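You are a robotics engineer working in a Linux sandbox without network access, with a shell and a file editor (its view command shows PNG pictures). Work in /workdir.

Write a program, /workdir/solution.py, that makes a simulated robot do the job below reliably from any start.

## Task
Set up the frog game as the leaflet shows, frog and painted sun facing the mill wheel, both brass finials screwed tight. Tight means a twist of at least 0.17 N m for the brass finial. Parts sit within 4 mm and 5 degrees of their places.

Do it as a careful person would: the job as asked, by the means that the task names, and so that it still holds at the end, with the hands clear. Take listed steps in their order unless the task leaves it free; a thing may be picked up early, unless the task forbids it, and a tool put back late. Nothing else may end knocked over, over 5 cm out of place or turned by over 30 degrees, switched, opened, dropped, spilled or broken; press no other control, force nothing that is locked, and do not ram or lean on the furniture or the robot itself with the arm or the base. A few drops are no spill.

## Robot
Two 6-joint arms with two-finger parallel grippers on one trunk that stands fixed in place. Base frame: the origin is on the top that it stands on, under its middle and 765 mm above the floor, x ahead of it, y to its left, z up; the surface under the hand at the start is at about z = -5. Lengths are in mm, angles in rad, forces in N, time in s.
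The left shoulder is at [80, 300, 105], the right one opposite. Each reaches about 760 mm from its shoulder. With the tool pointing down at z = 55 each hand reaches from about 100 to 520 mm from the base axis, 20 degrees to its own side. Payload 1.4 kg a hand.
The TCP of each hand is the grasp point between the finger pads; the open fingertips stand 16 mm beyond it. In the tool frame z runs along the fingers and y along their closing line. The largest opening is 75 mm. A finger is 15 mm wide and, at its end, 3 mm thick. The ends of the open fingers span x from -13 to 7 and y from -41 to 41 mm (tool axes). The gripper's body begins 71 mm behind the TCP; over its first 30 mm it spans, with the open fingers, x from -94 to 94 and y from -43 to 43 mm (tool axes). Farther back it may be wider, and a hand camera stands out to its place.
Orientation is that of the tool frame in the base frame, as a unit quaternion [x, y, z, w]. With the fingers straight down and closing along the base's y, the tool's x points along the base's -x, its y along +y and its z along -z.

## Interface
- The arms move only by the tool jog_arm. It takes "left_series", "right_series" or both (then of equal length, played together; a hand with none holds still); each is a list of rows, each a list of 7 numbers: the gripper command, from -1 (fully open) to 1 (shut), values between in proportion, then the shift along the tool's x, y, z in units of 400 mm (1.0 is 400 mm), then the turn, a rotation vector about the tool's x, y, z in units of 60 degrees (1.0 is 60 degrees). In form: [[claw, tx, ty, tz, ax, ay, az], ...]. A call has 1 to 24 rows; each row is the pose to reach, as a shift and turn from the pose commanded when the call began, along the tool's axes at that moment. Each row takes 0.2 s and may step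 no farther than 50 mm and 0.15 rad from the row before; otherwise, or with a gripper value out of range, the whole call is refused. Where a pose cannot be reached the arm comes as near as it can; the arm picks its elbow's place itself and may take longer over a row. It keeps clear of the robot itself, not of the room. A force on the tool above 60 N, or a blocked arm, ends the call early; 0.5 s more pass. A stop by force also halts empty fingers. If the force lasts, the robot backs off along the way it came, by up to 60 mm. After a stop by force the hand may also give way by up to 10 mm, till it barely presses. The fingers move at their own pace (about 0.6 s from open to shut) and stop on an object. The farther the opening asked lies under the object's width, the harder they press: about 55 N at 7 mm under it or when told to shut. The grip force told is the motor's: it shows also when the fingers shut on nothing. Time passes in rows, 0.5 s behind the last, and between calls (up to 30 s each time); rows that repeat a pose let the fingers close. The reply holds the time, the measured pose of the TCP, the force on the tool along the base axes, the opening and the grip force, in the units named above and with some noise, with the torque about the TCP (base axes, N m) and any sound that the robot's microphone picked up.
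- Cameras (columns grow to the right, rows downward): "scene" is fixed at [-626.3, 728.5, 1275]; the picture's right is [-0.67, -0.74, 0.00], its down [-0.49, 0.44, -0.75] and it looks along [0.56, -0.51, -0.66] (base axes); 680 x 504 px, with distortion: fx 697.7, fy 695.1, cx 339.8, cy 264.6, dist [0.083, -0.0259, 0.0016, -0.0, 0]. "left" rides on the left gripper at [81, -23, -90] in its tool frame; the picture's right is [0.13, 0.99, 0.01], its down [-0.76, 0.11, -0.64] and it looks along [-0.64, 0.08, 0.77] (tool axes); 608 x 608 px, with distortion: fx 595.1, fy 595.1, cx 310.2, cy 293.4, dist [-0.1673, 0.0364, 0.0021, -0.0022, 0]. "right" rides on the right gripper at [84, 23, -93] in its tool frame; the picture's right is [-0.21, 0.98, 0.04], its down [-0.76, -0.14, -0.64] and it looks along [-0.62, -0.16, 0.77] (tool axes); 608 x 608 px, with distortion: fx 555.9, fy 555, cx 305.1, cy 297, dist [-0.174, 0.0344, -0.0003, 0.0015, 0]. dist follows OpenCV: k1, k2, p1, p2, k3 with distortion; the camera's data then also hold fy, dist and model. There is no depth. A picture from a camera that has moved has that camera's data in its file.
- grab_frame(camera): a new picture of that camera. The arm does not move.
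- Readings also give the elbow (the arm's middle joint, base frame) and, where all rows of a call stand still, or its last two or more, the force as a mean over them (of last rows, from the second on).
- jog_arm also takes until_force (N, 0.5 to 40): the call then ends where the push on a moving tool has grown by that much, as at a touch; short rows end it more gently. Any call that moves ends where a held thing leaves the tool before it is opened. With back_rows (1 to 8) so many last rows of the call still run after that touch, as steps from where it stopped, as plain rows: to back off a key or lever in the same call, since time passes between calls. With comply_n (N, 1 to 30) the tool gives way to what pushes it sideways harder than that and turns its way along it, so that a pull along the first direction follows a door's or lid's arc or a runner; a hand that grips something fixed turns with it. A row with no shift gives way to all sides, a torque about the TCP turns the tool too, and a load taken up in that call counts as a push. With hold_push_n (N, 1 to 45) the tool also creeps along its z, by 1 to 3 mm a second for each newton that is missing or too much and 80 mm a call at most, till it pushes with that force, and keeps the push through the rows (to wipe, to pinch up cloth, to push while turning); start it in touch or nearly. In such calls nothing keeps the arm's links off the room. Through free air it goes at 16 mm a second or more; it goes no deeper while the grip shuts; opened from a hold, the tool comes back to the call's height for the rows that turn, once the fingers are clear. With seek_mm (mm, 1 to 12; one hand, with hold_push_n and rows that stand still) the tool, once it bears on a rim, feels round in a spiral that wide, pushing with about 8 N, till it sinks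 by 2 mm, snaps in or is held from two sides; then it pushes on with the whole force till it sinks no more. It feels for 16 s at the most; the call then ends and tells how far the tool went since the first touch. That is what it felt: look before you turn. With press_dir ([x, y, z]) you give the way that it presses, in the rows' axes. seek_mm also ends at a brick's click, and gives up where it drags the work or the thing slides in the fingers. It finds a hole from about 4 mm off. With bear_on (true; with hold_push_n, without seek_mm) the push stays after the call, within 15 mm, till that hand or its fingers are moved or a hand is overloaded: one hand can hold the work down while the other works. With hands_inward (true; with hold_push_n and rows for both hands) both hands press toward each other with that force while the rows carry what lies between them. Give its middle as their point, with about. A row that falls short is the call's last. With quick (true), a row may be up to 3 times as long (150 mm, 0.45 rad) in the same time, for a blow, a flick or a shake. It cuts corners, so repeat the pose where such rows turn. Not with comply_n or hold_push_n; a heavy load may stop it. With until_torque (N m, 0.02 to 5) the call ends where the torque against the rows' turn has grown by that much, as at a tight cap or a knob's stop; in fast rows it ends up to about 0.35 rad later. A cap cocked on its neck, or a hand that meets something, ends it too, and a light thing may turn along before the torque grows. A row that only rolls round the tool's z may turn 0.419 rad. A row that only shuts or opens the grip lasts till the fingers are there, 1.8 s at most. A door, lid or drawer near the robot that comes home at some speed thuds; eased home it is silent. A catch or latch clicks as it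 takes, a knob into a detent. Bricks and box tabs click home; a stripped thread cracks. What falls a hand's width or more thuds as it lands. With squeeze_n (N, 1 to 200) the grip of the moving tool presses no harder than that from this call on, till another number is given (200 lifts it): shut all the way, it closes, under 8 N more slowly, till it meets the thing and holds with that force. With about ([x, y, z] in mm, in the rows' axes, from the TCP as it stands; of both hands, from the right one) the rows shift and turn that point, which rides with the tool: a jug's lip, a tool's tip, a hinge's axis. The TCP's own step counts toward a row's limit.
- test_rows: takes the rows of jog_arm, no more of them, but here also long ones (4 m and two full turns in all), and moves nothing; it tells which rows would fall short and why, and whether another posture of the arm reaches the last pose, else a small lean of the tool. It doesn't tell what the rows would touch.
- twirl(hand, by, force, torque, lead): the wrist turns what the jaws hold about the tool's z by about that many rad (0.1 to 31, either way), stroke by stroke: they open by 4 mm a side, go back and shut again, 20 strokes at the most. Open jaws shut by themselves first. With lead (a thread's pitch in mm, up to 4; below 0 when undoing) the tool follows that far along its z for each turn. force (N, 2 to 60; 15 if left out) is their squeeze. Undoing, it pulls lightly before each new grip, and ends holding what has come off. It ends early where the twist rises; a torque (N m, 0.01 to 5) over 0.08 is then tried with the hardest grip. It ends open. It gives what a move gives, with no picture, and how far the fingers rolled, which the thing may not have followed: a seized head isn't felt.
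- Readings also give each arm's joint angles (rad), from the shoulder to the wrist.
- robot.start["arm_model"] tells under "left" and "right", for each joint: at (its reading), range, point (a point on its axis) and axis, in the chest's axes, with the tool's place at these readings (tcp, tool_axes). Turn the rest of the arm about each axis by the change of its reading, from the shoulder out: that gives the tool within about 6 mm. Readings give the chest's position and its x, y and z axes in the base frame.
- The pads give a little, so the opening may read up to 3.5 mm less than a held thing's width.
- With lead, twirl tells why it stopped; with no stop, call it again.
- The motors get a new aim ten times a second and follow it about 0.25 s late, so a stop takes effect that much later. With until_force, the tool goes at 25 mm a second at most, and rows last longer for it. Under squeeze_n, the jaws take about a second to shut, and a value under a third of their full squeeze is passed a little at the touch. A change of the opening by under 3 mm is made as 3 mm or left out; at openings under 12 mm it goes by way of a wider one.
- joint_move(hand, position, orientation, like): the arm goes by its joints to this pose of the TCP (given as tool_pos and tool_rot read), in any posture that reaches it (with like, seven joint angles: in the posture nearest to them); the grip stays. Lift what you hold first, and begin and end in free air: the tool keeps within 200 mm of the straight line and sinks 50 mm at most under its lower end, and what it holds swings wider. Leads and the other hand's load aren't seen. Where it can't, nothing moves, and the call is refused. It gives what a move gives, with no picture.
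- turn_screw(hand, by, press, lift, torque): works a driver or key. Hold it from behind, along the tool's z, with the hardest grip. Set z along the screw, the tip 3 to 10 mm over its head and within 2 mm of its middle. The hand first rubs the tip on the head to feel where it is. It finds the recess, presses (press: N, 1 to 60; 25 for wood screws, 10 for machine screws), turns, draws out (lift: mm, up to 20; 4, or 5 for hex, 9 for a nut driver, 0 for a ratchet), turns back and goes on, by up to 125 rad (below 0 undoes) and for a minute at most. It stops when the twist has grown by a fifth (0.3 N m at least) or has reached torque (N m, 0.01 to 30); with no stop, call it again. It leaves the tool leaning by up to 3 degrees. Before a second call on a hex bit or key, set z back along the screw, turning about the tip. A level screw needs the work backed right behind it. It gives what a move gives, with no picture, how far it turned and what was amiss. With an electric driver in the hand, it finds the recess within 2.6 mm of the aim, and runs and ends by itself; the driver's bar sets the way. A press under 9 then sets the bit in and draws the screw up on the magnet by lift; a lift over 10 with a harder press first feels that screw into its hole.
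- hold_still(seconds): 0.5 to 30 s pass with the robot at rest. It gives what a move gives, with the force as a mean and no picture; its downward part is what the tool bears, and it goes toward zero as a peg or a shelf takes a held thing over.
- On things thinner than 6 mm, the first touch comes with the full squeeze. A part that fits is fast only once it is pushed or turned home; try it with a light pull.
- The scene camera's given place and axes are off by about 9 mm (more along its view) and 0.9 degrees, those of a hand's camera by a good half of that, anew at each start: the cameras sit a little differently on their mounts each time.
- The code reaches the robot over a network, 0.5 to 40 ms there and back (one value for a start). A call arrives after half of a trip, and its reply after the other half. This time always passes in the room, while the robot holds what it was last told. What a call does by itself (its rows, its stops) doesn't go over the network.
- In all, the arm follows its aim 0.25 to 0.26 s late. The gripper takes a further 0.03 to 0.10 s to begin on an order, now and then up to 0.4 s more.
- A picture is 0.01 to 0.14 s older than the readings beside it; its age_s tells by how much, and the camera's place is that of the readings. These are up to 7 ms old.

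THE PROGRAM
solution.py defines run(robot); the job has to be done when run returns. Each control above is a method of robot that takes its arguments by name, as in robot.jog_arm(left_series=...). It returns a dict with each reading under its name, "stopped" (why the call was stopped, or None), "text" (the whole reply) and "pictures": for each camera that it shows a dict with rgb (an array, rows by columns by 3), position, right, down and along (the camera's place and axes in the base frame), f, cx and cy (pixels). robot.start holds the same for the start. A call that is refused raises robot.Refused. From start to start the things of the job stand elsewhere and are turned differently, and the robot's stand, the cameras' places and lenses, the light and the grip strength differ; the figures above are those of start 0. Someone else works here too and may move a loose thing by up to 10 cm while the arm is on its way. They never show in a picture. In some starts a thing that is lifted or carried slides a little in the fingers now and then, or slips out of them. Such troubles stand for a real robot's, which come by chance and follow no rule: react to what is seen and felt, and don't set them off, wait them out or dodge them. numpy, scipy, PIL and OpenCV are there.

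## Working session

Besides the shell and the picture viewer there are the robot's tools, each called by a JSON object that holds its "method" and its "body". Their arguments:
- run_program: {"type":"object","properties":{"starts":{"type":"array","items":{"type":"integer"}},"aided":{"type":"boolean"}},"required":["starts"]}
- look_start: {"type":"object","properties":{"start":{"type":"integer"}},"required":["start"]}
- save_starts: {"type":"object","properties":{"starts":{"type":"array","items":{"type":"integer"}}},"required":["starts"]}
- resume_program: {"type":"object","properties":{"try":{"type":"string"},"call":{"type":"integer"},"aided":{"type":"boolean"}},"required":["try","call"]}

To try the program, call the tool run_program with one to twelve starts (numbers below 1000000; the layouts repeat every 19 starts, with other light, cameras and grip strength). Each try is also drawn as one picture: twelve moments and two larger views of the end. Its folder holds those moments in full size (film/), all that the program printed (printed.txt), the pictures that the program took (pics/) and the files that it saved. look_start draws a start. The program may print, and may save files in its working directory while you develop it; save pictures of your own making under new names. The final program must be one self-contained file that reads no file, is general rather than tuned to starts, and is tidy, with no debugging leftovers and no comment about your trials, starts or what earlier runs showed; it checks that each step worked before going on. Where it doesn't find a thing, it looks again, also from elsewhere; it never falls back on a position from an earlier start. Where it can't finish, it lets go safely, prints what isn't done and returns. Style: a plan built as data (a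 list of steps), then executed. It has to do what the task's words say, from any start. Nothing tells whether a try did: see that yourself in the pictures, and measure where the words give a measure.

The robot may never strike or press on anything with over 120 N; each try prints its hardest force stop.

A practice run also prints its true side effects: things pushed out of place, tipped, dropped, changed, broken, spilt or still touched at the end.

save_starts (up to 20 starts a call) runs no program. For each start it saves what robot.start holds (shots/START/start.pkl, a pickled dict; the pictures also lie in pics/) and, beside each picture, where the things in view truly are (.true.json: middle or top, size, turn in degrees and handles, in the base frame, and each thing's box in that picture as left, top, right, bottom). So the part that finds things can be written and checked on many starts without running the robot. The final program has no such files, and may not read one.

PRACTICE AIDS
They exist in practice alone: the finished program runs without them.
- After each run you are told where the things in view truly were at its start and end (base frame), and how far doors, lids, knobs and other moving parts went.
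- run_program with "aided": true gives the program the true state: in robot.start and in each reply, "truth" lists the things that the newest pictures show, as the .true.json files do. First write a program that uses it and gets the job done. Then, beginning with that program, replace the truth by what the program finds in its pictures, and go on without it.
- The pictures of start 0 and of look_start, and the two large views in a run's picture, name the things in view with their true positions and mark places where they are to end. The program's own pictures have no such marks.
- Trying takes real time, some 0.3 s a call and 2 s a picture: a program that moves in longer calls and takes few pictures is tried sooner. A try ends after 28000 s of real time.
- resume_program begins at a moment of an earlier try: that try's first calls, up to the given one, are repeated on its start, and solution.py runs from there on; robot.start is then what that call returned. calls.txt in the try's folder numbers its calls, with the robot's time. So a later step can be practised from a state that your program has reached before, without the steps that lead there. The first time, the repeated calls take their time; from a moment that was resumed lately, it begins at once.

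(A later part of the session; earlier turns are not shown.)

```bash
cd /workdir; cat src/c_parts.py src/d_arm.py
```

```text
# ---------------------------------------------------------------- the gripper

OPEN_WIDTH = 75.0
PAD = 8.0
FINGER = np.array([(14.5, 4, -5, 0, 2.1), (2, 6.6, -15.8, 0, 5), (-13, 6.3, -29.7, 0.8, 7.8),
                   (-71, 7, -82, 4.2, 32)])


@functools.cache
def gripper_solid(width):
    levels = [block((front, rear), (width / 2 + inner, width / 2 + outer), (z,))
              for z, front, rear, inner, outer in FINGER]
    fingers = [piece for pair in zip(levels, levels[1:]) for piece in mirrored(np.vstack(pair), Y)]
    return Solid(fingers + [block((-94, 7), (-68, 68), (-100, -68))], 4)


@functools.cache
def gripper_balls(width):
    """Balls (x, y, z, radius) that fill the gripper."""
    balls = []
    for z in (14, 9, 4, -2, -10, -20, -32, -46, -62):
        front, rear, inner, outer = (np.interp(-z, -FINGER[:, 0], FINGER[:, k]) for k in range(1, 5))
        r = max((outer - inner) / 2, 1.5)
        for x in np.linspace(front - r, rear + r, int((front - rear) / max(2.4 * r, 6)) + 1):
            balls += [(x, side * (width / 2 + inner + r), z, r) for side in (-1, 1)]
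    balls += [(-88, side * (width / 2 + 16), -62, 13) for side in (-1, 1)]
    balls += [(x, y, -86, 18) for x in (-76, -44, -11) for y in (-50, -17, 17, 50)]
    return np.array(balls + [(-44, 0, z, 33) for z in (-115, -145, -170)])


# ---------------------------------------------------------------- the parts

def pinches(points, axis, width, ahead, tilts, cost=0.0):
    """Grips (tool pose, width, cost) that close along `axis` with the pads at the points.

    The tool points along `ahead`, tilted about the axis.
    """
    grips = []
    for point, tilt, side in itertools.product(points, tilts, (-1, 1)):
        z = apply(turn(axis, tilt * DEG), ahead)
        rot = np.c_[np.cross(side * axis, z), side * axis, z]
        grips.append((frame(rot, point - PAD * z), width, cost + abs(tilt) / 90))
    return grips


def turns(axis, count):
    return [turn(axis, 2 * np.pi * k / count) for k in range(count)]


class Kind:
    """A kind of part, in a frame in which it stands upright on its seat at z = 0.

    `groups` are lists of convex pieces, and each group gets one box for keeping clear of it.
    `twins` are the turns that leave it alike, `downs` the ways in which it may lie, `leans` those in
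    which it may lean on something, and `depth` is how far it goes into its seat.  `tint` gives
    its green and blue as shares of its red, and how far they may be off.
    """

    def __init__(self, name, groups, grips=(), twins=(np.eye(4),), downs=(-Z,), depth=0.0, step=2.0, leans=(),
                 tint=(1, 1, 9)):
        self.name, self.twins, self.depth, self.tint = name, twins, depth, tint
        self.stable, self.rise = len(downs), min(depth, 28) + 10
        self.solid = Solid([piece for group in groups for piece in group], step)
        self.bounds = np.array([(np.vstack(g).min(0), np.vstack(g).max(0)) for g in groups])
        hull = ConvexHull(self.solid.corners)
        self.rests = []
        for down in [hull.equations[(hull.equations[:, :3] @ down).argmax(), :3] for down in downs] + list(leans):
            level = frame(Rotation.align_vectors([-Z], [down])[0].as_matrix())
            self.rests.append(shift(*-apply(level, self.solid.middle)[:2], (self.solid.corners @ unit(down)).max()) @ level)
        self.core = np.vstack([(piece + piece.mean(0)) / 2 for piece in self.solid.pieces])
        grips = [g for g in grips if self.admits(g[0], g[1] + 6)]
        self.grips, self.widths, self.costs = (np.array([g[k] for g in grips]) for k in range(3))
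        spots = self.solid.points[np.unique((self.solid.points // (3 * step)), axis=0, return_index=True)[1]]
        self.balls = np.c_[spots, np.zeros(len(spots))]

    def admits(self, tool, width):
        """Whether the gripper, this far open, can come to a pose along its fingers."""
        balls = gripper_balls(width)
        centres = apply(tool, balls[:, :3] - block([0], [0], (0, 8, 18, 30))[:, None])
        near = np.linalg.norm(centres - self.solid.middle, axis=2) < self.solid.radius + balls[:, 3]
        return (self.solid.distance(centres[near]) > balls[near.nonzero()[1], 3] - 0.5).all()


def frog_kind():
    body = [egg((2.8, 0, 22.3), (24.2, 16.9, 13.9), 0.44), *mirrored(egg((12, 15.7, 13.6), (15.1, 6.7, 12), -0.1), Y),
            *mirrored(egg((-18.9, 14.7, 11.5), (7, 6.3, 2.7)), Y)]
    head = [egg((-12.8, 0, 41.4), (17.5, 16.2, 5.9), 0.59), egg((-16.5, 0, 27), (17, 16.2, 3.5), -0.1),
            *mirrored(egg((-8.8, 9, 47.2), (4.1,) * 3), Y)]
    tilts, steep = range(-60, 61, 10), [*range(-160, -60, 10), *range(70, 161, 10)]
    grips = (pinches([(x, 0, z) for x in (-4, 2) for z in (7, 10)], Y, 44, -Z, tilts) + pinches([5 * Z], Y, 44, -Z, steep)
             + pinches([7 * Z, 10 * Z], X, 54, -Z, tilts, 0.6) + pinches([5 * Z], X, 54, -Z, steep, 0.6))
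    return Kind("frog", [[tiers((27.6, 22.6, 0), (27.6, 22.6, 8.9))], body, head,
                         [tiers((11.7, 7.7, 0), (11.7, 7.7, -12), (10.2, 6.2, -14))]], grips,
                downs=[-Z, *mirrored(unit(0.7 * X - Z), X), *mirrored(unit(0.8 * Y - Z), Y),
                       *mirrored(unit(Y + 0.2 * Z), Y), *mirrored(unit(0.54 * Y + 0.23 * Z - X), Y), unit(X + 1.1 * Z), -X],
                depth=14, tint=(0.73, 0.22, 0.15))


def fork_kind():
    prong = slab([(2.7, 23), (8, 23), (8, 36), (4.9, 36), (2.7, 31.7)], -5.8, 5.8)
    points, tilts = [(0, 0, z) for z in (14, 20)], range(-70, 71, 10)
    return Kind("fork", [[tiers((8, 5.8, 0), (8, 5.8, 23)), *mirrored(prong, X)],
                         [tiers((4.8, 3.8, 0), (4.8, 3.8, -12), (3.8, 2.8, -14))]],
                pinches(points, Y, 12, -Z, tilts) + pinches(points, X, 16, -Z, tilts),
                turns(Z, 2), [-Z, unit(X - 0.05 * Z), unit(Y - 0.05 * Z)], 14, 1.5,
                [side + up * Z for side in (X, Y) for up in (-3, -0.4, 0.3)], (0.6, 0.1, 0.17))


def wheel_kind():
    discs = [apply(turn(X, np.pi / 2), d) for d in mirrored(lathe((16, 16), (16, 18)), Z)]
    axle = apply(turn(X, np.pi / 2), lathe((1.9, -35), (1.9, 35), sides=8))
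    grips = (pinches([(0, 0, -4)], X, 31, -Z, range(-40, 41, 10))
             + pinches([(0, 0, 12)], Y, 36, -Z, [0], 1.0))
    grips = [(spin @ tool, width, cost) for spin in turns(Y, 18) for tool, width, cost in grips]
    return Kind("wheel", [discs + [apply(turn(X, np.pi / 2), lathe((14.5, -16), (14.5, 16)))], [axle]], grips,
                turns(Y, 18), depth=13, leans=[0.2 * Y - Z], tint=(0.34, 0.22, 0.18))


def bridge_kind():
    ring = [[(r * np.cos(a), 8 + r * np.sin(a)) for r in (20.2, 29)] for a in np.linspace(0, np.pi, 13)]
    arch = [slab(a + b, -7.9, 7.9) for a, b in zip(ring, ring[1:])]
    legs = mirrored(block((20.2, 29), (-7.9, 7.9), (0, 8)), X)
    pins = mirrored(lathe((2.9, 0), (2.9, -9.7), (1.7, -12), sides=10) + 24 * X, X)
    tilts = range(-130, 131, 10)
    grips = (pinches([(0, 0, 31)], Y, 16, -Z, range(-60, 61, 10))
             + pinches([(0, y, z) for y in (-2, 0, 2) for z in (7, 10)], X, 58, -Z, tilts, 0.2))
    for a in np.arange(15, 166, 25) * DEG:
        out = np.array([np.cos(a), 0, np.sin(a)])
        for side in (-1, 1):
            grips += pinches([8 * Z + 24.5 * out - 1.5 * side * Y], out, 11, side * Y, range(-40, 41, 10), 0.8)
    return Kind("bridge", [arch[:3] + legs[:1], arch[3:9], arch[9:] + legs[1:], pins[:1], pins[1:]], grips,
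                turns(Z, 2), [Y, -Z], 12, leans=[Y - 0.45 * Z, Y + 0.3 * Z, *mirrored(Y + 0.3 * X, X)],
                tint=(0.9, 0.8, 0.35))


POST_HEIGHT, STUD = 100.0, 9.0


def post_kind():
    pillar = np.vstack([block((3.3, 13), (3.3, 13), (0, POST_HEIGHT - 4)), block((4.8, 11.7), (4.8, 11.7), (POST_HEIGHT,))])
    body = [tiers((7.1, 7.1, 0), (7.1, 7.1, POST_HEIGHT)), *[apply(t, pillar) for t in turns(Z, 4)]]
    grips = [(t @ tool, width, cost) for t in turns(Z, 2)[:1] + turns(Z, 4)[1:2]
             for tool, width, cost in pinches([(0, 0, z) for z in (72, 84)], Y, 26, -Z, range(-70, 71, 10))]
    return Kind("post", [body, [lathe((2.8, POST_HEIGHT), (2.8, POST_HEIGHT + STUD), sides=10)],
                         [tiers((7.7, 7.7, 0), (7.7, 7.7, -25), (6, 6, -28))]], grips, turns(Z, 4), [-Z, Y], 28, 4,
                tint=(0.62, 0.3, 0.18))


SUN = np.array([0, 0, 66.0])


def panel_kind():
    a = np.linspace(0, np.pi, 17)
    arch = slab(np.c_[90 * np.cos(a), 95 + 30 * np.sin(a)], -3, 3)
    return Kind("panel", [[block((-117.3, 117.3), (-3, 3), (0, 95))], [arch]],
                pinches([(0, 0, 112)], Y, 6, -Z, range(-60, 61, 5)), depth=POST_HEIGHT, step=6)


def fence_kind():
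    outline = [(-29.6, 0), (132.3, 0), (132.3, 95), (105.3, 95), (-29.6, 39.5)]
    points = [(x, 0, 39.5 + 0.411 * (x + 29.6) - 15) for x in (35, 50, 65, 80, 95)]
    return Kind("fence", [[slab(outline, -3, 3)], [tiers((15.3, 3, 0), (15.3, 3, -9.5), (13.8, 1.8, -12))]],
                [g for p in points for g in pinches([p], Y, 6, -Z, range(-70, 71, 10), abs(p[0] - 62) / 60)],
                depth=POST_HEIGHT, step=5)


def finial_kind():
    knob = lathe((12.4, 14), (12.4, 26.5), (10.8, 29.2), (6.2, 31.2), (0.5, 32))
    grips = [(t @ tool, width, cost) for t in turns(Z, 36)[:18]
             for tool, width, cost in pinches([(0, 0, 21)], Y, 25, -Z, [-46, -43, 43, 46, *range(-130, 131, 10)])]
    return Kind("finial", [[lathe((15, 0), (15, 3)), lathe((7.5, 3), (7.5, 14), sides=16), knob]], grips,
                turns(Z, 36), [-Z, unit(X + 0.1 * Z)], STUD, leans=[0.35 * X - Z], tint=(0.72, 0.18, 0.17))


def board_kind(name, holders):
    """A board with holders (x, y, half length, half width, height) on it."""
    return Kind(name, [[block((-165, 165), (-125, 125), (-8, 0))]]
                + [[block((x - a, x + a), (y - b, y + b), (0, h))] for x, y, a, b, h in holders], step=4)


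def leaflet_kind():
    kind = Kind("leaflet", [[block((0, 3), (-210, 210), (0, 300))]], step=12)
    kind.rests = [shift(-73, 0, 1) @ turn(Y, 29 * DEG)]
    return kind


KINDS = {kind.name: kind for kind in (
    frog_kind(), fork_kind(), wheel_kind(), bridge_kind(), post_kind(), panel_kind(), fence_kind(), finial_kind(),
    Kind("cabinet", [[tiers((*CABINET_HALF, -CABINET_HEIGHT), (*CABINET_HALF, 0))]], step=10), leaflet_kind(),
    board_kind("board", [(-100, 60, 26, 22, 15.5), (-110, -60, 11, 32, 13.5), (-40, -60, 11, 32, 13.5),
                         (10, 90, 12, 12, 15.5), (10, 30, 12, 12, 15.5), (50, -33, 12, 4, 24.5), (50, -87, 12, 4, 24.5)]),
    board_kind("rack", [(-70, -90, 18, 18, 30), (70, -90, 18, 18, 30)]))}
RACK_PLACES = [("post", shift(-70, -90, 30)), ("post", shift(70, -90, 30)), ("fence", shift(-51.5, -30, 15)),
               ("fence", shift(-51.5, 30, 15)), ("panel", shift(0, 90, 7))]
LADEN_RACK = Kind("rack", [KINDS["rack"].solid.pieces] + [[apply(place, piece) for piece in KINDS[name].solid.pieces]
                                                          for name, place in RACK_PLACES], step=8)

# ---------------------------------------------------------------- the arms

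UPPER_ARM, FOREARM, WRIST_LINK = 264.06, np.array([-60.0, 0, 245.0]), 74.0
TCP_FROM_WRIST = np.array([44.0, 0, 166.25])
LINK_MASSES = (1.4, 1.0, 0.45, 1.1)
FRICTION_LAG = np.array([0.11, 0.17, 0.14, 0.10, 0.15, 0.19]) * DEG
BACKLASH = np.array([0.1, 0.02, 0.02, 0.01, 0.04, 0.02]) * DEG
PLAY_TORQUE = np.array([1, 0.5, 0.5, 0.1, 0.05, 0.03])
STIFFNESS = np.array([80, 80, 80, 10, 10, 10]) * 1000.0
WIGGLE = np.outer([1, -0.85, 0.7, -0.6, 0.5, -0.4, 0.3, -0.2, 0.1, 0], [0.45, 0.5, -0.5, -0.5, 0.5, 0.5]) * DEG


class Arm:
    """One arm: its kinematics, the errors of its readings, and its moves.

    Joints are counted alike for both arms: yaw, shoulder, elbow, wrist pitch, wrist yaw, roll.
    `motors` are joint angles as read; `joints` are the true ones.  `load` is the thing in the
    fingers, `held` its pose on the tool and `burden` its weight.
    """

    def __init__(self, robot, name):
        self.robot, self.name = robot, name
        start, used = robot.start, [0, 1, 3, 4, 5, 6]
        model = start["arm_model"][name]
        self.side = 1 if name == "left" else -1
        self.signs = np.array([-self.side, 1, 1, 1, -self.side, -self.side])
        self.zero = np.array([0, 0, 0, 0, np.pi / 2, 0])
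        self.range = np.sort((np.array(model["range"])[used] - self.zero[:, None]) * self.signs[:, None])
        self.base = np.array([*model["point"][0][:2], start["chest position"][2]])
        self.stand = shift(self.base)
        self.offset, self.sag, self.play = np.zeros(6), np.zeros(6), np.zeros(6)
        self.lash, self.droop = np.zeros(6), np.zeros(6)
        self.motors = None
        self.claw = -1.0
        self.load, self.held, self.burden = None, np.eye(4), 0.0
        self.note(start)
        self.commanded = self.read
        self.told_mount = inv(self.read) @ View(start["pictures"][name]).told
        self.mount = self.told_mount
        self.camera_solid = Solid([apply(self.mount, block((-14, 14), (-14, 14), (-26, 2))),
                                   np.vstack([apply(self.mount, block((-4, 4), (-8, 0), [-20])),
                                              block([-10], (-4, 4), (-150, -140))])], 10)

    def links(self, joints):
        """Poses of the shoulder, elbow, wrist pitch joint, wrist and tool."""
        q = np.asarray(joints, float)
        shoulder = self.stand @ spins(2, q[..., 0]) @ shift(20, 0, 0) @ spins(1, q[..., 1])
        elbow = shoulder @ shift(0, 0, UPPER_ARM) @ spins(1, q[..., 2])
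        pitch = elbow @ shift(FOREARM) @ spins(1, q[..., 3])
        wrist = pitch @ shift(0, 0, WRIST_LINK) @ spins(0, q[..., 4])
        return shoulder, elbow, pitch, wrist, wrist @ spins(2, q[..., 5]) @ shift(TCP_FROM_WRIST)

    def forward(self, joints):
        return self.links(joints)[-1]

    def solve(self, poses):
        """Joints for tool poses, and how far (rad) they stay within the limits; below 0 is out of reach."""
        poses = inv(self.stand) @ np.asarray(poses)
        wrist = poses[..., :3, 3] - poses[..., :3, :3] @ TCP_FROM_WRIST
        yaw, radius = np.arctan2(wrist[..., 1], wrist[..., 0]), np.hypot(wrist[..., 0], wrist[..., 1])
        rot = spins(2, -yaw) @ poses
        pitch = np.arctan2(rot[..., 0, 2], rot[..., 2, 2]) % (2 * np.pi)
        out = radius - 20 - WRIST_LINK * np.sin(pitch)
        up = wrist[..., 2] - WRIST_LINK * np.cos(pitch)
        fore = np.linalg.norm(FOREARM)
        cos = (out ** 2 + up ** 2 - UPPER_ARM ** 2 - fore ** 2) / (2 * UPPER_ARM * fore)
        bend = np.arccos(np.clip(cos, -1, 1))
        shoulder = np.arctan2(out, up) - np.arctan2(fore * np.sin(bend), UPPER_ARM + fore * np.cos(bend))
        elbow = bend + np.arctan2(-FOREARM[0], FOREARM[2])
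        joints = np.stack([yaw, shoulder, elbow, pitch - shoulder - elbow, -np.arcsin(np.clip(rot[..., 1, 2], -1, 1)),
                           np.arctan2(rot[..., 1, 0], rot[..., 1, 1])], -1)
        motors = joints - self.offset
        room = np.minimum(motors - self.range[:, 0], self.range[:, 1] - motors).min(-1)
        return joints, np.min([room, np.where(cos < 1, bend - 0.2, 0.8 - cos), (radius - 60) / 300], 0)

    def least_turn(self, tool, point, axis):
        """The least angle by which a tool pose must be turned about an axis through a point to come within reach."""
        angles = np.arange(56) * DEG
        return angles[self.solve([about(point, turn(axis, a)) @ tool for a in angles])[1].clip(None, 0.05).argmax()]

    def motors_at(self, reading):
        return self.solve(self.stand @ shift(-self.base) @ reading)[0]

    def reading_at(self, motors):
        return shift(self.base) @ inv(self.stand) @ self.forward(motors)

    def loads(self, joints):
        """The torque that gravity puts on each joint, in N m."""
        shoulder, elbow, pitch, wrist, tool = self.links(joints)
        p = [f[..., :3, 3] for f in (shoulder, elbow, pitch, wrist, tool)]
        middles = [(p[0] + p[1]) / 2, (p[1] + p[2]) / 2, 0.3 * p[2] + 0.7 * p[3], 0.8 * p[3] + 0.2 * p[4]]
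        axes = [shoulder[..., :3, 1]] * 3 + [wrist[..., :3, 0], tool[..., :3, 2]]
        torques = [np.zeros(p[0].shape[:-1])]
        for axis, k in zip(axes, (0, 1, 2, 3, 3)):
            lever = sum(m * (c - p[k]) for m, c in zip(LINK_MASSES[k:], middles[k:]))
            torques.append((np.cross(lever, -9.81e-3 * Z) * axis).sum(-1))
        return np.stack(torques, -1)

    def errors(self, joints, lash):
        loads = self.loads(joints)
        return self.offset + self.sag * loads + self.play * np.tanh(loads / PLAY_TORQUE) - BACKLASH * lash

    def true_joints(self, motors, lash):
        return motors + self.errors(motors + self.offset, lash)

    def motor_joints(self, joints, lash):
        return joints - self.errors(joints, lash)

    @property
    def joints(self):
        return self.true_joints(self.motors, self.lash)

    @property
    def tool(self):
        return self.forward(self.joints)

    def note(self, reply):
        """Takes in the readings of a reply."""
        self.read = frame(Rotation.from_quat(reply[self.name + "_tool_rot"]).as_matrix(),
                          reply[self.name + "_tool_pos"])
        self.width = reply[self.name + "_width"]
        self.force = np.array(reply[self.name + "_wrist_force"])
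        self.torque = np.array(reply[self.name + "_ft_torque"])
        self.moved_to(self.motors_at(self.read))
        if self.load:
            self.load.pose = self.tool @ self.held

    def moved_to(self, motors):
        if self.motors is not None:
            self.lash = np.clip(self.lash + (motors - self.motors) / (0.12 * DEG), -1, 1)
        self.motors = motors

    def picture(self):
        view = View(self.robot.grab_frame(camera=self.name)["pictures"][self.name], self)
        self.moved_to(self.motors_at(view.told @ inv(self.told_mount)))
        view.joints, view.lash, view.width = self.motors, self.lash, self.width
        view.pose = self.tool @ self.mount
        view.screens = [(gripper_solid(round(self.width)), self.tool, 1.0)]
        return view

    def yielding(self, joints, force):
        """How far the joints' commands must lead for the middle of the load to be pushed with a force."""
        shoulder, elbow, pitch, wrist, tool = self.links(joints)
        point = tool @ self.held @ [*(self.load.kind.solid.middle if self.load else (0, 0, 0)), 1]
        hinges = [(self.stand, 2), (shoulder, 1), (elbow, 1), (pitch, 1), (wrist, 0), (wrist, 2)]
        return np.stack([np.cross(f[..., :3, k], (point - f[..., 3])[..., :3]) @ force for f, k in hinges], -1) / STIFFNESS

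    def commands(self, joints, lash, lead, push):
        """The poses to command for true joints, so that the load is borne and pushed with a force."""
        motors = self.motor_joints(joints, lash) + self.yielding(joints, self.burden * Z + push) + self.droop + lead
        return self.reading_at(np.clip(motors, self.range[:, 0] + 0.004, self.range[:, 1] - 0.004))

    def send(self, poses, **options):
        """Sends commanded poses as rows."""
        poses = in_steps([self.commanded, *poses], 48, 0.145)
        while True:
            rows, origin = [], inv(self.commanded)
            for pose in poses[:20]:
                step = origin @ pose
                if rows and np.linalg.norm(rotvec(step)) > 2.4:
                    break
                rows.append([float(v) for v in (self.claw, *step[:3, 3] / 400, *rotvec(step) / (60 * DEG))])
            reply = self.robot.jog_arm(**{self.name + "_series": rows}, **options)
            self.note(reply)
            self.cut_short = bool(reply["stopped"]) or "out of reach" in reply["text"]
            self.commanded = self.read if self.cut_short else poses[len(rows) - 1]
            poses = poses[len(rows):]
            if self.load and self.claw == 1 and (self.width < 2 or "left the tool" in str(reply["stopped"])):
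                raise Lost(self.load, "has slipped out of the fingers")
            if self.cut_short or not poses:
                return

    def follow(self, path, pace=40.0, rest=0, push=0.0):
        """Moves through true joint angles, at most `pace` mm a row, and stands still for `rest` rows."""
        path = np.vstack([self.joints, path])
        dense = np.vstack([np.linspace(a, b, int(np.abs(b - a).max() / (pace / 4000)) + 2)[1:]
                           for a, b in zip(path, path[1:])])
        way = np.clip((dense - np.vstack([np.tile(path[0], (4, 1)), dense])[:len(dense)]) / (0.1 * DEG), -1, 1)
        aims, poses = self.commands(dense, way, FRICTION_LAG * way, push), [self.commanded]
        for aim, following in zip(aims, aims[1:]):
            far, angle = gap(poses[-1], following)
            if far > pace or angle > pace / 300:
                poses.append(aim)
        self.send(poses[1:] + [aims[-1]] * (1 + rest))

    def glide(self, tools, pace=12.0, rest=0, push=0.0):
        """Moves the tool in straight lines through poses."""
        joints, room = self.solve(in_steps([self.tool, *tools], 6, 0.04))
        if room.min() < -0.1:
            raise Trouble(f"a place is out of the {self.name} arm's reach")
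        self.follow(joints, pace, rest, push)

    def shake(self, goal, size=1.0, push=0.0):
        """Goes to a pose close by with a fading wiggle, which works the joints through their friction."""
        self.send(self.commands(self.solve(goal)[0], 0, size * WIGGLE, push))

    def weigh(self):
        """Learns the load's weight from how far it draws the joints from their commands."""
        self.shake(self.tool)
        per_newton = self.yielding(self.joints, Z)
        self.burden = max(0, (self.motors_at(self.commanded) - self.motors) @ per_newton / (per_newton @ per_newton))

    def trim(self, goal, point, gains):
        """Shifts later commands by shares of what a point on the tool misses at `goal`.  Gives the miss."""
        miss, askew = apply(goal, point) - apply(self.tool, point), rotvec(goal @ inv(self.tool))
        askew *= max(0, 1 - 0.3 * DEG / (np.linalg.norm(askew) + 1e-9)) * gains[0]
        better = shift(miss * gains) @ about(apply(goal, point), turn(askew)) @ goal
        self.droop = np.clip(self.droop + self.solve(better)[0] - self.solve(goal)[0], -0.1, 0.1)
        return miss

    def settle(self, goal, point=(0, 0, 0), within=0.5, tries=4):
        """Brings a point on the tool to rest where `goal` puts it."""
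        for _ in range(tries):
            self.shake(goal)
            miss = self.trim(goal, point, np.full(3, 0.7))
            if np.linalg.norm(miss * [1, 1, 0.4]) < within:
                break

    def relax(self):
        """Takes the command back to where the tool is, so that it pushes on nothing."""
        self.droop, self.burden = np.zeros(6), 0.0
        self.send([self.read])

    def set_width(self, width):
        self.claw = float(np.clip(1 - 2 * width / OPEN_WIDTH, -1, 1))

    def grip(self, width, **options):
        self.set_width(width)
        self.send([self.commanded], **options)


def sight_fingers(arm, views):
    """Finds where the camera sits against the fingers, which stay sharp in a mean of pictures."""
    mean = copy.copy(views[0])
    mean.rgb, mean.cache, mean.screens = np.mean([v.rgb for v in views], 0), {}, []
    mean.pose = mount = arm.told_mount
    rot, spread = mount[:3, :3], np.diag([5, 5, 5, 0.4 * DEG, 0.4 * DEG, 0.4 * DEG])
    doubt = np.block([[rot, np.cross(mount[:3, 3], rot.T).T], [np.zeros((3, 3)), rot]]) @ spread
    fit = max((fit_solid([mean], gripper_solid(round(mean.width)), np.eye(4), doubt, (), (30, 20, 12, 8, 5, 3, 2, 2),
                         0.01, twist(doubt @ [x, y, 0, 0, 0, 0])) for x in (-1, 0, 1) for y in (-1, 0, 1)),
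              key=lambda f: f.score)
    trace('fingers', arm.name, fit.score, fit.pose[:3, 3], rotvec(fit.pose) / DEG)
    arm.finger_mount, arm.mount_doubt = mount, spread
    if fit.score > 0.35:
        arm.finger_mount = inv(fit.pose) @ mount
        arm.mount_doubt = spread @ np.linalg.cholesky(4 * np.linalg.inv(fit.info) + np.diag([0.003] * 3 + [0.1] * 3))
    arm.mount = arm.finger_mount


def calibrate(arms, views, cabinet):
    """Fits the arms' errors and the cabinet's pose to the views that show it.  Gives how far each misses it."""
    usual = np.array([np.zeros(6), [0, 0.03, 0.06, 0.2, 0.5, 0.1], [0, 0.25, 0.1, 0.11, 0.11, 0.04]]) * DEG
    doubt = np.array([[0.7, 0.5, 0.5, 4, 4, 4], [0, 0.015, 0.06, 0.12, 0.3, 0.3], [0, 0.07, 0, 0.07, 0.04, 0.03]]) * DEG
    chest, showing = np.mean([arm.base for arm in arms], 0), [view for view in views if view.on_cabinet is not None]

    def adopt(v):
        for arm, w in zip(arms, v[6:].reshape(len(arms), 27)):
            arm.offset, arm.sag, arm.play = usual + doubt * w[:18].reshape(3, 6)
            arm.stand = about(chest, turn([0.2 * v[4], 1.5 * v[5], 0], DEG)) @ shift(arm.base + w[18:21])
            arm.mount = arm.finger_mount @ twist(arm.mount_doubt @ w[21:])
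        return shift(cabinet.pose[:3, 3] + 100 * v[:3]) @ turn(Z, heading(cabinet.pose) + v[3])

    def misses(v):
        placed, out = adopt(v), [v]
        for arm in arms:
            own = [(view.joints, view.lash, inv(view.on_cabinet)) for view in showing if view.arm is arm]
            if own:
                motors, lash, seen = (np.array(column) for column in zip(*own))
                miss = inv(placed) @ arm.forward(arm.true_joints(motors, lash)) @ arm.mount @ seen
                miss = np.c_[miss[:, :3, 3] / 0.5, rotvec(miss) / (0.1 * DEG)]
                out.append((miss / (1 + (miss ** 2).mean(1, keepdims=True) / 4) ** 0.4).ravel())
        return np.concatenate(out)

    cabinet.pose = adopt(least_squares(misses, np.zeros(6 + 27 * len(arms)), max_nfev=60).x)
    for view in views:
        tool = view.arm.forward(view.arm.true_joints(view.joints, view.lash))
        view.pose, view.screens[0] = tool @ view.arm.mount, (view.screens[0][0], tool, 1.0)
    return np.array([gap(view.pose @ inv(view.on_cabinet), cabinet.pose)[0] for view in showing])
```

```bash
cd /workdir; cat src/e_room.py; cat dev.py ex13.py ex14.py; cat bad.sh lg.sh
```

```text
# ---------------------------------------------------------------- keeping clear

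OFF_LIMITS = [[(-60, -55, -20), (55, 55, 900)], [(475, 175, -20), (900, 900, 230)], [(560, 90, -20), (900, 900, 230)],
              [(300, 345, -20), (900, 900, 600)], [(370, 290, -20), (900, 900, 600)], [(30, -410, -20), (130, -190, 8)]]
UNSEEN_TABLE = [[(-100, -900, -20), (900, -400, 90)], [(200, -400, -20), (900, 230, 90)],
                [(170, -200, -20), (900, 220, 155)], [(510, -900, -20), (900, 900, 290)]]
UNSEEN_ROUND_CABINET = [[(-600, -650, -60), (400, 650, 23)], [(-280, 110, -60), (120, 430, 98)],
                        [(130, -480, -60), (400, 60, 233)]]
BEHIND_CABINET = [[(150, 150, -60), (400, 450, 15)]]
APPROACH, TILE = 36.0, 40.0
DIRECT_LIMIT, STOP_COST = 3.0, 1.5
FOLDED = np.array([-0.65, 1.8, 1.4])
LOOKING = np.array([tool_rot(*angles) for angles in itertools.product(
    np.arange(-180, 180, 15) * DEG, np.arange(0, 71, 14) * DEG, np.arange(-110, 111, 22) * DEG)])


@dataclass(eq=False)
class Thing:
    kind: Kind
    pose: np.ndarray
    seat: np.ndarray = None

    @property
    def middle(self):
        return apply(self.pose, self.kind.solid.middle)


@dataclass
class Pick:
    """A way to take a grip: the fingers come askew, so that the thing turns as they shut, and with room to spare."""
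    skew: np.ndarray
    spare: int
    cost: float


@dataclass
class Move:
    """A grip on a thing, and the pose to bring it to: the goal of this number, or a stop if there is none."""
    grip: np.ndarray
    width: int
    pick: Pick
    pose: np.ndarray
    goal: int
    cost: float


PICKS = [Pick(np.eye(4), 12, 0), Pick(np.eye(4), 7, 0.5)] + sorted(
    (Pick(about(PAD * Z, turn([x, 0, z], 10 * DEG)), 14 + 3 * (abs(x) + abs(z)), 1.2 * (x * x + z * z) ** 0.6)
     for x in range(-2, 3) for z in range(-2, 3) if 0 < abs(x) + abs(z) < 4), key=lambda pick: pick.cost)


def box_distance(points, bounds):
    out = np.maximum(bounds[0] - points, points - bounds[1])
    return np.linalg.norm(out.clip(0), axis=-1) + out.max(-1).clip(None, 0)


def arm_balls(arm, joints, width, laden):
    """Centres and radii of balls that fill the hand with its load, and then the arm's links."""
    shoulder, elbow, pitch, wrist, tool = arm.links(joints)
    camera = arm.mount[:3, 3]
    balls = [gripper_balls(width), [(*camera, 21)], [(*(u * camera + (1 - u) * np.array([-10, 0, -110])), 16)
                                                   for u in (0.3, 0.65)]]
    if laden and arm.load:
        balls.append(np.c_[apply(arm.held, arm.load.kind.balls[:, :3]), arm.load.kind.balls[:, 3]])
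    chain = [(tool, np.vstack(balls)), (pitch, [(0, 0, 0, 42), (0, 0, 40, 40)]),
             (elbow, [(-60, 0, z, 40) for z in range(0, 241, 48)]),
             (shoulder, [(0, 0, z, 48) for z in range(104, 265, 53)])]
    centres = [np.asarray(b)[:, :3] @ np.swapaxes(f[..., :3, :3], -1, -2) + f[..., None, :3, 3] for f, b in chain]
    return np.concatenate(centres, -2).astype(np.float32), np.concatenate([np.asarray(b)[:, 3] for _, b in chain])


class Room:
    """What is known to stand on the table."""

    FAR = 40.0

    def __init__(self, arms):
        self.arms = arms
        self.things = []
        self.keep_out(np.eye(4), UNSEEN_TABLE)
        self.table = 0.0
        self.random = np.random.default_rng(0)

    def keep_out(self, pose, boxes):
        """Sets the zones that the arms stay out of, beside those that are always off limits."""
        self.zones = [(np.eye(4), np.array(b)) for b in OFF_LIMITS] + [(pose, np.array(b)) for b in boxes]

    def of(self, name):
        return [t for t in self.things if t.kind.name == name]

    def screens(self, point, skip=()):
        """The things that may hide something at a point."""
        return [(t.kind.solid, t.pose, 0.7) for t in self.things
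                if t not in skip and np.linalg.norm(t.middle - point) < 60 + 2.5 * t.kind.solid.radius]

    def level(self, points):
        """The height of whatever bears a thing that lies at each of the points."""
        points = np.asarray(points)
        height = np.full(points.shape[:-1], self.table)
        for thing in self.things:
            if thing.kind.name in BEARERS:
                over = (np.abs(apply(inv(thing.pose), points)[..., :2]) < thing.kind.bounds[0, 1, :2]).all(-1)
                height = np.where(over, np.maximum(height, thing.pose[2, 3]), height)
        return height

    def bare(self, eye, points):
        """Whether the points show from an eye past the big things."""
        return ~np.any([t.kind.solid.hides(apply(inv(t.pose), points), apply(inv(t.pose), eye))
                        for t in self.things if np.ptp(t.kind.solid.corners[:, 2]) > 60 < t.kind.solid.radius], 0)

    def spots(self, centre=(0, 0), radius=np.inf, step=TILE):
        """A grid of places on the table, within the right arm's reach, where a part could lie."""
        cabinet = self.of("cabinet")[0].pose
        grid = block(np.arange(-420, 200, step), np.arange(-540, 500, step), [0])
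        spots = apply(cabinet, grid[box_distance(grid, np.array(BEHIND_CABINET[0])) > 20])
        far = np.linalg.norm(spots[:, :2] - self.arms[0].base[:2], axis=1)
        spots = spots[(far > 110) & (far < 660) & (spots[:, 0] > -60) & (np.hypot(*(spots[:, :2] - centre[:2]).T) < radius)]
        return np.c_[spots[:, :2], self.level(spots)]

    def boxes(self, skip=()):
        held = [arm.load for arm in self.arms]
        return [(t.pose, b) for t in self.things if t not in skip and t not in held for b in t.kind.bounds]

    def distance(self, points, radii, boxes):
        """How far balls stay from the boxes, up to FAR."""
        flat, reach = points.reshape(-1, 3), np.broadcast_to(radii, points.shape[:-1]).ravel()
        apart = np.full(len(flat), self.FAR, np.float32)
        low, high = flat.T - (reach + self.FAR), flat.T + (reach + self.FAR)
        least, most = low.min(1), high.max(1)
        for pose, bounds in boxes:
            corners = apply(pose, block(*bounds.T))
            a, b = corners.min(0), corners.max(0)
            if (a < most).all() and (b > least).all():
                near = np.flatnonzero(low[2] < b[2])
                for k in (0, 1):
                    near = near[(low[k, near] < b[k]) & (high[k, near] > a[k])]
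                apart[near] = np.minimum(apart[near], box_distance(apply(inv(pose), flat[near]), bounds) - reach[near])
        return apart.reshape(points.shape[:-1])

    def clearance(self, arm, joints, width=None, skip=()):
        """The least distance of the arm from everything else, for each row of joints.

        With a width, it is that of the empty hand opened so far, with the other arm out of the way.
        """
        joints = np.reshape(joints, (-1, 6))
        if not len(joints):
            return np.zeros(0)
        points, radii = arm_balls(arm, joints, round(width or arm.width), width is None)
        bulk = radii > 15
        apart = np.minimum(self.distance(points, radii, self.boxes(skip)), points[..., 2] - radii - self.table)
        apart[:, radii > 0] = apart[:, radii > 0].clip(None, self.distance(points[:, radii > 0], radii[radii > 0], self.zones))
        apart -= 4 * bulk
        hand = slice(0, len(radii) - 12)
        column = np.hypot(*(points[:, hand, :2] - arm.base[:2]).T).T - 62
        apart[:, hand] = np.minimum(apart[:, hand], np.maximum(column, points[:, hand, 2] - 160) - radii[hand])
        least = apart.min(1)
        front = np.flatnonzero(bulk[hand])[-3:]
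        own = np.linalg.norm(points[:, front, None] - points[:, None, -8:], axis=-1) - radii[front, None] - radii[-8:]
        least = np.minimum(least, own.min((1, 2)) + 10)
        for other in self.arms:
            if other is not arm and width is None:
                centres, sizes = arm_balls(other, other.joints, round(other.width), True)
                centres, sizes = np.vstack([centres, other.base]), np.r_[sizes, 70]
                near = (np.linalg.norm(centres[:, None] - points[:, 0], axis=-1) < 420).any(0)
                between_arms = cdist(points[near].reshape(-1, 3), centres) - sizes
                least[near] = np.minimum(least[near], (between_arms.min(1).reshape(-1, len(radii)) - radii).min(1) - 45)
        return least

    def route(self, arm, goal, margin, dead_ends):
        """Rows of joints from the present one to `goal`, with room to spare and round the dead ends, or None."""
        start = arm.joints
        ends = self.clearance(arm, [start, goal])
        end_points = arm.forward(np.array([start, goal]))[:, :3, 3]

        def free(a, b):
            way = np.linspace(a, b, int(effort(a, b) / 0.035) + 2)
            from_ends = np.linalg.norm(arm.forward(way)[:, None, :3, 3] - end_points, axis=-1)
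            needed = np.minimum(margin, (np.minimum(ends, margin) - 1.5 + 0.15 * from_ends).min(1))
            return all(effort(way, end).min() > 0.25 for end in dead_ends) and (self.clearance(arm, way) >= needed).all()

        def raised(joints):
            lifts = [arm.solve(shift(0, 0, up) @ arm.forward(joints)) for up in (40, 90)]
            fold = FOLDED - joints[1:4]
            bends = [(-0.15, 0, 0), (-0.35, 0, 0), (-0.3, -0.2, 0), (-0.6, 0, 0), (-0.4, 0.3, -0.3), fold / 2, fold]
            return [q for q, room in lifts if room > 0.02] + [
                np.clip(joints + [0, *bend, 0, 0], *(arm.range.T + arm.offset + [[0.03], [-0.03]])) for bend in bends]

        if free(start, goal):
            return [start, goal]
        around = (start + goal) / 2 + self.random.normal(size=(150, 6)) * [0.4, 0.35, 0.35, 0.4, 0.3, 0.5] - [0, 0.3, 0, 0, 0, 0]
        around = around[arm.solve(arm.forward(around))[1] > 0.05]
        nodes = np.vstack([raised(start), raised(goal), around])
        nodes = np.vstack([start, nodes[self.clearance(arm, nodes) > margin][:60], goal])
        lengths, checked = effort(nodes[:, None], nodes) + 0.15, {}
        lengths[0, -1] = np.inf
        for _ in range(500):
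            total, before = dijkstra(lengths, indices=0, return_predecessors=True)
            if not np.isfinite(total[-1]):
                break
            path = [len(nodes) - 1]
            while path[0]:
                path.insert(0, before[path[0]])
            for leg in zip(path, path[1:]):
                if leg not in checked:
                    checked[leg] = free(*nodes[list(leg)])
                if not checked[leg]:
                    lengths[leg] = np.inf
                    break
            else:
                return list(nodes[path])
        return None

    def in_sight(self, arm, eyes, point, skip=()):
        """For each eye, how much of what lies at a point is left in view by things and the other arm."""
        other, = (a for a in self.arms if a is not arm)
        spots = point + 8 * np.vstack([np.eye(3), -np.eye(3)[:2]])
        if other.load:
            outline = apply(other.load.pose, other.load.kind.balls[:, :3])
            far = np.linalg.norm((outline - point) * [1, 1, 2], axis=1)
            spots = self.random.permutation(outline[far < far.min() + 35])[:16]
        lines = spots[:, None] + np.linspace(0.25, 1, 18)[:, None, None, None] ** 2 * (eyes - spots[:, None])
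        centres, sizes = arm_balls(other, other.joints, round(other.width), False)
        apart = (cdist(lines.reshape(-1, 3), centres) - sizes).min(1).reshape(lines.shape[:-1])
        return (np.minimum(apart, self.distance(lines, 0.0, self.boxes(skip))).min(0) > 1).mean(0)

    def vantages(self, arm, point, distance, skip=(), steep=0.5):
        """Joints from which the hand's camera sees `point` just beyond the fingertips, the sides
        from which it then looks, and the share that is hidden."""
        rots = LOOKING.copy()
        sight = arm.mount[:3, 3] + distance * unit(np.array([0, 0, 50]) - arm.mount[:3, 3])
        rots[:, :3, 3] = point - rots[:, :3, :3] @ sight
        joints, room = arm.solve(rots)
        eyes = (rots @ arm.mount)[:, :3, 3]
        good = np.flatnonzero((room > 0.08) & (joints[:, 1] > -0.5) & (unit(eyes - point)[:, 2] > steep))
        good = good[::len(good) // 150 + 1]
        good = good[self.clearance(arm, joints[good]) > 22]
        hidden = 1 - self.in_sight(arm, eyes[good], point, skip) if len(good) else np.zeros(0)
        return joints[good], unit(eyes[good] - point), hidden

    # ------------------------------------------------------------ grips

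    def hand_costs(self, arm, thing, tools, opening, wanted):
        """The cost of bringing the hand through several poses (the first axis); infinite where it can't be done."""
        costs, opening = np.full(wanted.shape, np.inf), np.broadcast_to(opening, wanted.shape)[wanted]
        joints, room = arm.solve(np.array(tools)[:, wanted])
        room = room.min(0)
        own = np.where(room > 0.04, 0.06 / room.clip(0.02), np.inf)
        for width, stage in itertools.product(np.unique(opening), joints):
            left = np.isfinite(own) & (opening == width)
            clear = self.clearance(arm, stage[left], min(width, OPEN_WIDTH), [thing])
            own[left] += np.where(clear > -2, 0.7 / (1 + clear.clip(0)) ** 1.3 - 1.5 * clear.clip(None, 0), np.inf)
        costs[wanted] = own
        return costs

    def grip_costs(self, arm, thing, poses, above, wanted=True, pick=PICKS[0]):
        """The cost of each grip on a thing at each of some poses.

        The hand must be able to come and go along its fingers, and to hold the thing at the poses `above` that one.
        """
        kind, poses = thing.kind, np.reshape(poses, (-1, 1, 4, 4))
        tools = poses @ kind.grips @ pick.skew
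        stages = [tools @ shift(0, 0, -back) for back in (0, APPROACH / 2, APPROACH)]
        stages += [shift(0, 0, a) @ tools if np.isscalar(a) else poses @ a @ kind.grips for a in above]
        return self.hand_costs(arm, thing, stages, kind.widths + pick.spare, wanted & (tools[..., 2, 2] < -0.1))

    def pick_costs(self, arm, thing, shunned):
        """The cost of each grip on a thing where it lies, and the best way to take that grip."""
        kind, costs = thing.kind, []
        for pick in PICKS:
            wanted = np.min(costs, 0) > pick.cost + 0.3 if costs else True
            costs.append(self.grip_costs(arm, thing, thing.pose, [kind.rise], wanted, pick)[0] + pick.cost)
            for k in np.flatnonzero(np.isfinite(costs[-1])):
                if not kind.admits(kind.grips[k] @ pick.skew, min(kind.widths[k] + pick.spare, OPEN_WIDTH) - 3):
                    costs[-1][k] = np.inf
        unlucky = sum(2 * np.exp(-(np.linalg.norm(rotvec(inv(tool) @ thing.pose @ kind.grips), axis=1) / 0.3) ** 2)
                      for tool in shunned)
        return np.min(costs, 0) + kind.costs + unlucky, np.argmin(costs, 0)

    def free_spots(self, arm, thing):
        """A few places in easy reach where a thing can be set down for a new grip."""
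        cabinet, radius = self.of("cabinet")[0].pose, thing.kind.solid.radius
        spots = self.spots(step=20.0)
        spots = spots[(np.abs(apply(inv(cabinet), spots)[:, 1]) < 400) & (spots[:, 2] < self.table + 30)]
        flat = np.ptp(self.level(spots[:, None] + lathe((radius, 0), sides=12)), axis=1) < 1
        upright = [(pose, b) for pose, b in self.boxes([thing]) if apply(pose, block(*b.T))[:, 2].max() > self.table + 12]
        clear = self.distance(spots + 10 * Z, radius, self.zones + upright)
        costs = np.abs(np.linalg.norm(spots[:, :2] - arm.base[:2], axis=1) - 290) / 5 - clear.clip(None, 30)
        chosen = []
        for k in np.argsort(costs):
            if clear[k] > 3 and flat[k] and all(np.linalg.norm(spots[k] - s) > 90 for s in chosen):
                chosen.append(spots[k])
        return chosen

    def next_move(self, arm, thing, goals, above, shunned=()):
        """The grip to take now, and the pose to bring the thing to: a goal, or a stop for a new grip."""
        kind = thing.kind
        now, picks = self.pick_costs(arm, thing, shunned)
        if not np.isfinite(now).any():
            raise Trouble(f"the {kind.name} can't be gripped where it is")
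        last = self.grip_costs(arm, thing, goals, above) + 4 * np.abs(goals[:, 2, 1:2])
        poses, total = goals, now + last
        rests = [max((rest @ twin for twin in kind.twins), key=lambda r: r[2, :3] @ thing.pose[2, :3])
                 for rest in kind.rests[:kind.stable]]
        same = np.argmax([rest[2, :3] @ thing.pose[2, :3] for rest in rests])
        for limit, count, choice in ((DIRECT_LIMIT, 4, {0, same}), (4 * DIRECT_LIMIT, 2, range(len(rests)))):
            if total.min() > limit and kind.solid.radius < 80:
                stops = np.reshape([shift(spot) @ turn(Z, yaw * DEG) @ rests[k] for spot in self.free_spots(arm, thing)[:count]
                                    for yaw in range(0, 360, 20) for k in choice], (-1, 4, 4))
                costs = self.grip_costs(arm, thing, stops, [20])
                onward = STOP_COST + (costs + last.min(0) + kind.costs).min(1)
                further = STOP_COST + (costs + (costs + onward[:, None]).min(0, initial=np.inf) + kind.costs).min(1)
                poses = np.concatenate([poses, stops])
                total = np.vstack([total, now + costs + np.minimum(onward, further)[:, None]])
        if not np.isfinite(total.min()):
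            raise Trouble(f"no grip brings the {kind.name} to its place")
        pose, grip = np.unravel_index(total.argmin(), total.shape)
        return Move(kind.grips[grip], kind.widths[grip], PICKS[picks[grip]], poses[pose],
                    pose if pose < len(goals) else None, total.min())


def effort(a, b):
    return np.linalg.norm((a - b) * [1, 1, 0.8, 0.6, 0.5, 0.4], axis=-1)

import pickle, time, sys, traceback
np.set_printoptions(precision=2, suppress=True, linewidth=200)
def undump(name):
    out,kw=pickle.load(open(name,'rb')); V=[]
    for d in out:
        v=View.__new__(View); v.__dict__.update(d); v.cache={}; v.arm=None; v.screens=[]; V.append(v)
    return V,kw
SEATS=[(s.part,s.seat) for s in PLAN]
LOG=sys.stdout; SPY=None; META=None
def trace(*a):
    def f(x):
        if isinstance(x,(float,np.floating)): return '%.2f'%x
        if isinstance(x,tuple): return '('+' '.join(map(f,x))+')'
        if isinstance(x,np.ndarray) and x.ndim==1: return '['+' '.join('%.1f'%y for y in x)+']'
        return str(x)
    LOG.write(('%d '%SPY.n if SPY else '')+' '.join(map(f,a))+'\n'); LOG.flush()
def slim(v):
    d={k:x for k,x in v.__dict__.items() if k not in('cache','arm','screens','rgb')}; d['hand']=v.arm.name; d['tools']=[s[1] for s in v.screens]; d['widths']=[a.width for a in (W_[0].arms if W_ else []) if a is not v.arm]; return d
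def keep(*a):
    if META: pickle.dump(a,META); META.flush()
def keep_view(v): v.n=SPY.n if SPY else 0; keep('view',v.n,slim(v))
def keep_fit(views,name,fit): keep('fit',SPY.n if SPY else 0,[slim(v) for v in views],name,fit.pose,fit.slips,fit.score,[(t.kind.name,t.pose) for t in W_[0].room.things] if W_ else [])
ARMKEYS=('held','burden','droop','offset','sag','play','stand','mount','told_mount','finger_mount','lash','claw','commanded')
W_=[]
def save_state(w,name):
    pickle.dump(dict(arms={a.name:{k:getattr(a,k) for k in ARMKEYS} for a in w.arms},things=[(t.kind.name,t.pose,t.seat) for t in w.room.things],zones=w.room.zones,table=w.room.table,home=w.home,
      loads={a.name:(w.room.things.index(a.load),a.held) for a in w.arms if a.load}),open(name,'wb'))
def mark(w,tag):
    if SPY: save_state(w,'s%d.pkl'%SPY.n); trace('##',tag)
def load_state(w,name):
    s=pickle.load(open(name,'rb'))
    for a in w.arms: a.__dict__.update(s['arms'][a.name]); a.motors=None; a.note(w.robot.start)
    w.room.things=[Thing(KINDS[n],p,q) for n,p,q in s['things']]; w.room.zones=s['zones']; w.room.table=s['table']; w.cabinet=w.room.of('cabinet')[0]; w.home=s.get('home')
    for a in w.arms:
        if a.name in s['loads']: i,h=s['loads'][a.name]; a.load,a.held=w.room.things[i],h
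class Spy:
    def __init__(s,robot): s.robot=robot; s.start=robot.start; s.Refused=robot.Refused; s.n=0
    def __getattr__(s,name):
        def call(**k):
            r=getattr(s.robot,name)(**k); s.n+=1
            odd=[l[:200] for l in r['text'].split('\n') if 'reach' in l or l.strip() and not l.startswith(('left','right','time_s','chest','truth','picture','Picture'))] if name!='grab_frame' else []
            if odd or r['stopped']: trace('!',str(r['stopped'])[:90],odd if not r['stopped'] else odd[1:])
            if name=='grab_frame' and 'truth' in r: keep('truth',s.n,[{k:t.get(k) for k in('name','centre','yaw','tilt','foot_top_z')} for t in r['truth']])
            return r
        return call
def run(robot):
    global LOG,SPY,META
    robot=SPY=Spy(robot); LOG=open('log.txt','w'); META=open('meta.pkl','wb')
    try: main(robot)
    except Exception: trace(traceback.format_exc()); print(traceback.format_exc()[-100:])
def resumed(robot,name):
    robot.start['pictures']=pickle.load(open('/workdir/shots/0/start.pkl','rb'))['pictures']
    w=Worker(robot); load_state(w,'/workdir/runs/'+name); W_.append(w)
    n=name.split('/s')[-1][:-4]; SPY.n=int(n) if n.isdigit() else 0
    return w
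def fresh(robot):
    w=Worker(robot); W_.append(w); w.calibrate(); w.take_stock(); return w
def steps(w,which,go_on=False):
    for k in which:
        mark(w,'step %d %s'%(k,PLAN[k].part))
        try: w.carry_out(PLAN[k])
        except Trouble as e:
            trace('FAILED',k,e); print('FAILED',k,e)
            if not go_on: break
    mark(w,'end'); w.park()
def main(robot):
    steps(fresh(robot),range(13))
ATTEMPTS=2
def main(robot):
    steps(resumed(robot,'035_start10/s604.pkl'),[7,8,11,9,10,12],True)
for t in "$@"; do echo "== $t"; grep "TROUBLE\|LOST\|FAILED\|DEAD\| ! \|Error" runs/$t/log.txt | cut -c1-${W:-170} | head -${N:-14}; done
grep -v "register\| found \|^ \|^$\|^During\|^Trace" runs/$1/log.txt | awk -v a=${2:-0} -v b=${3:-99999} '$1>=a && $1<=b' | cut -c1-${4:-130}
```

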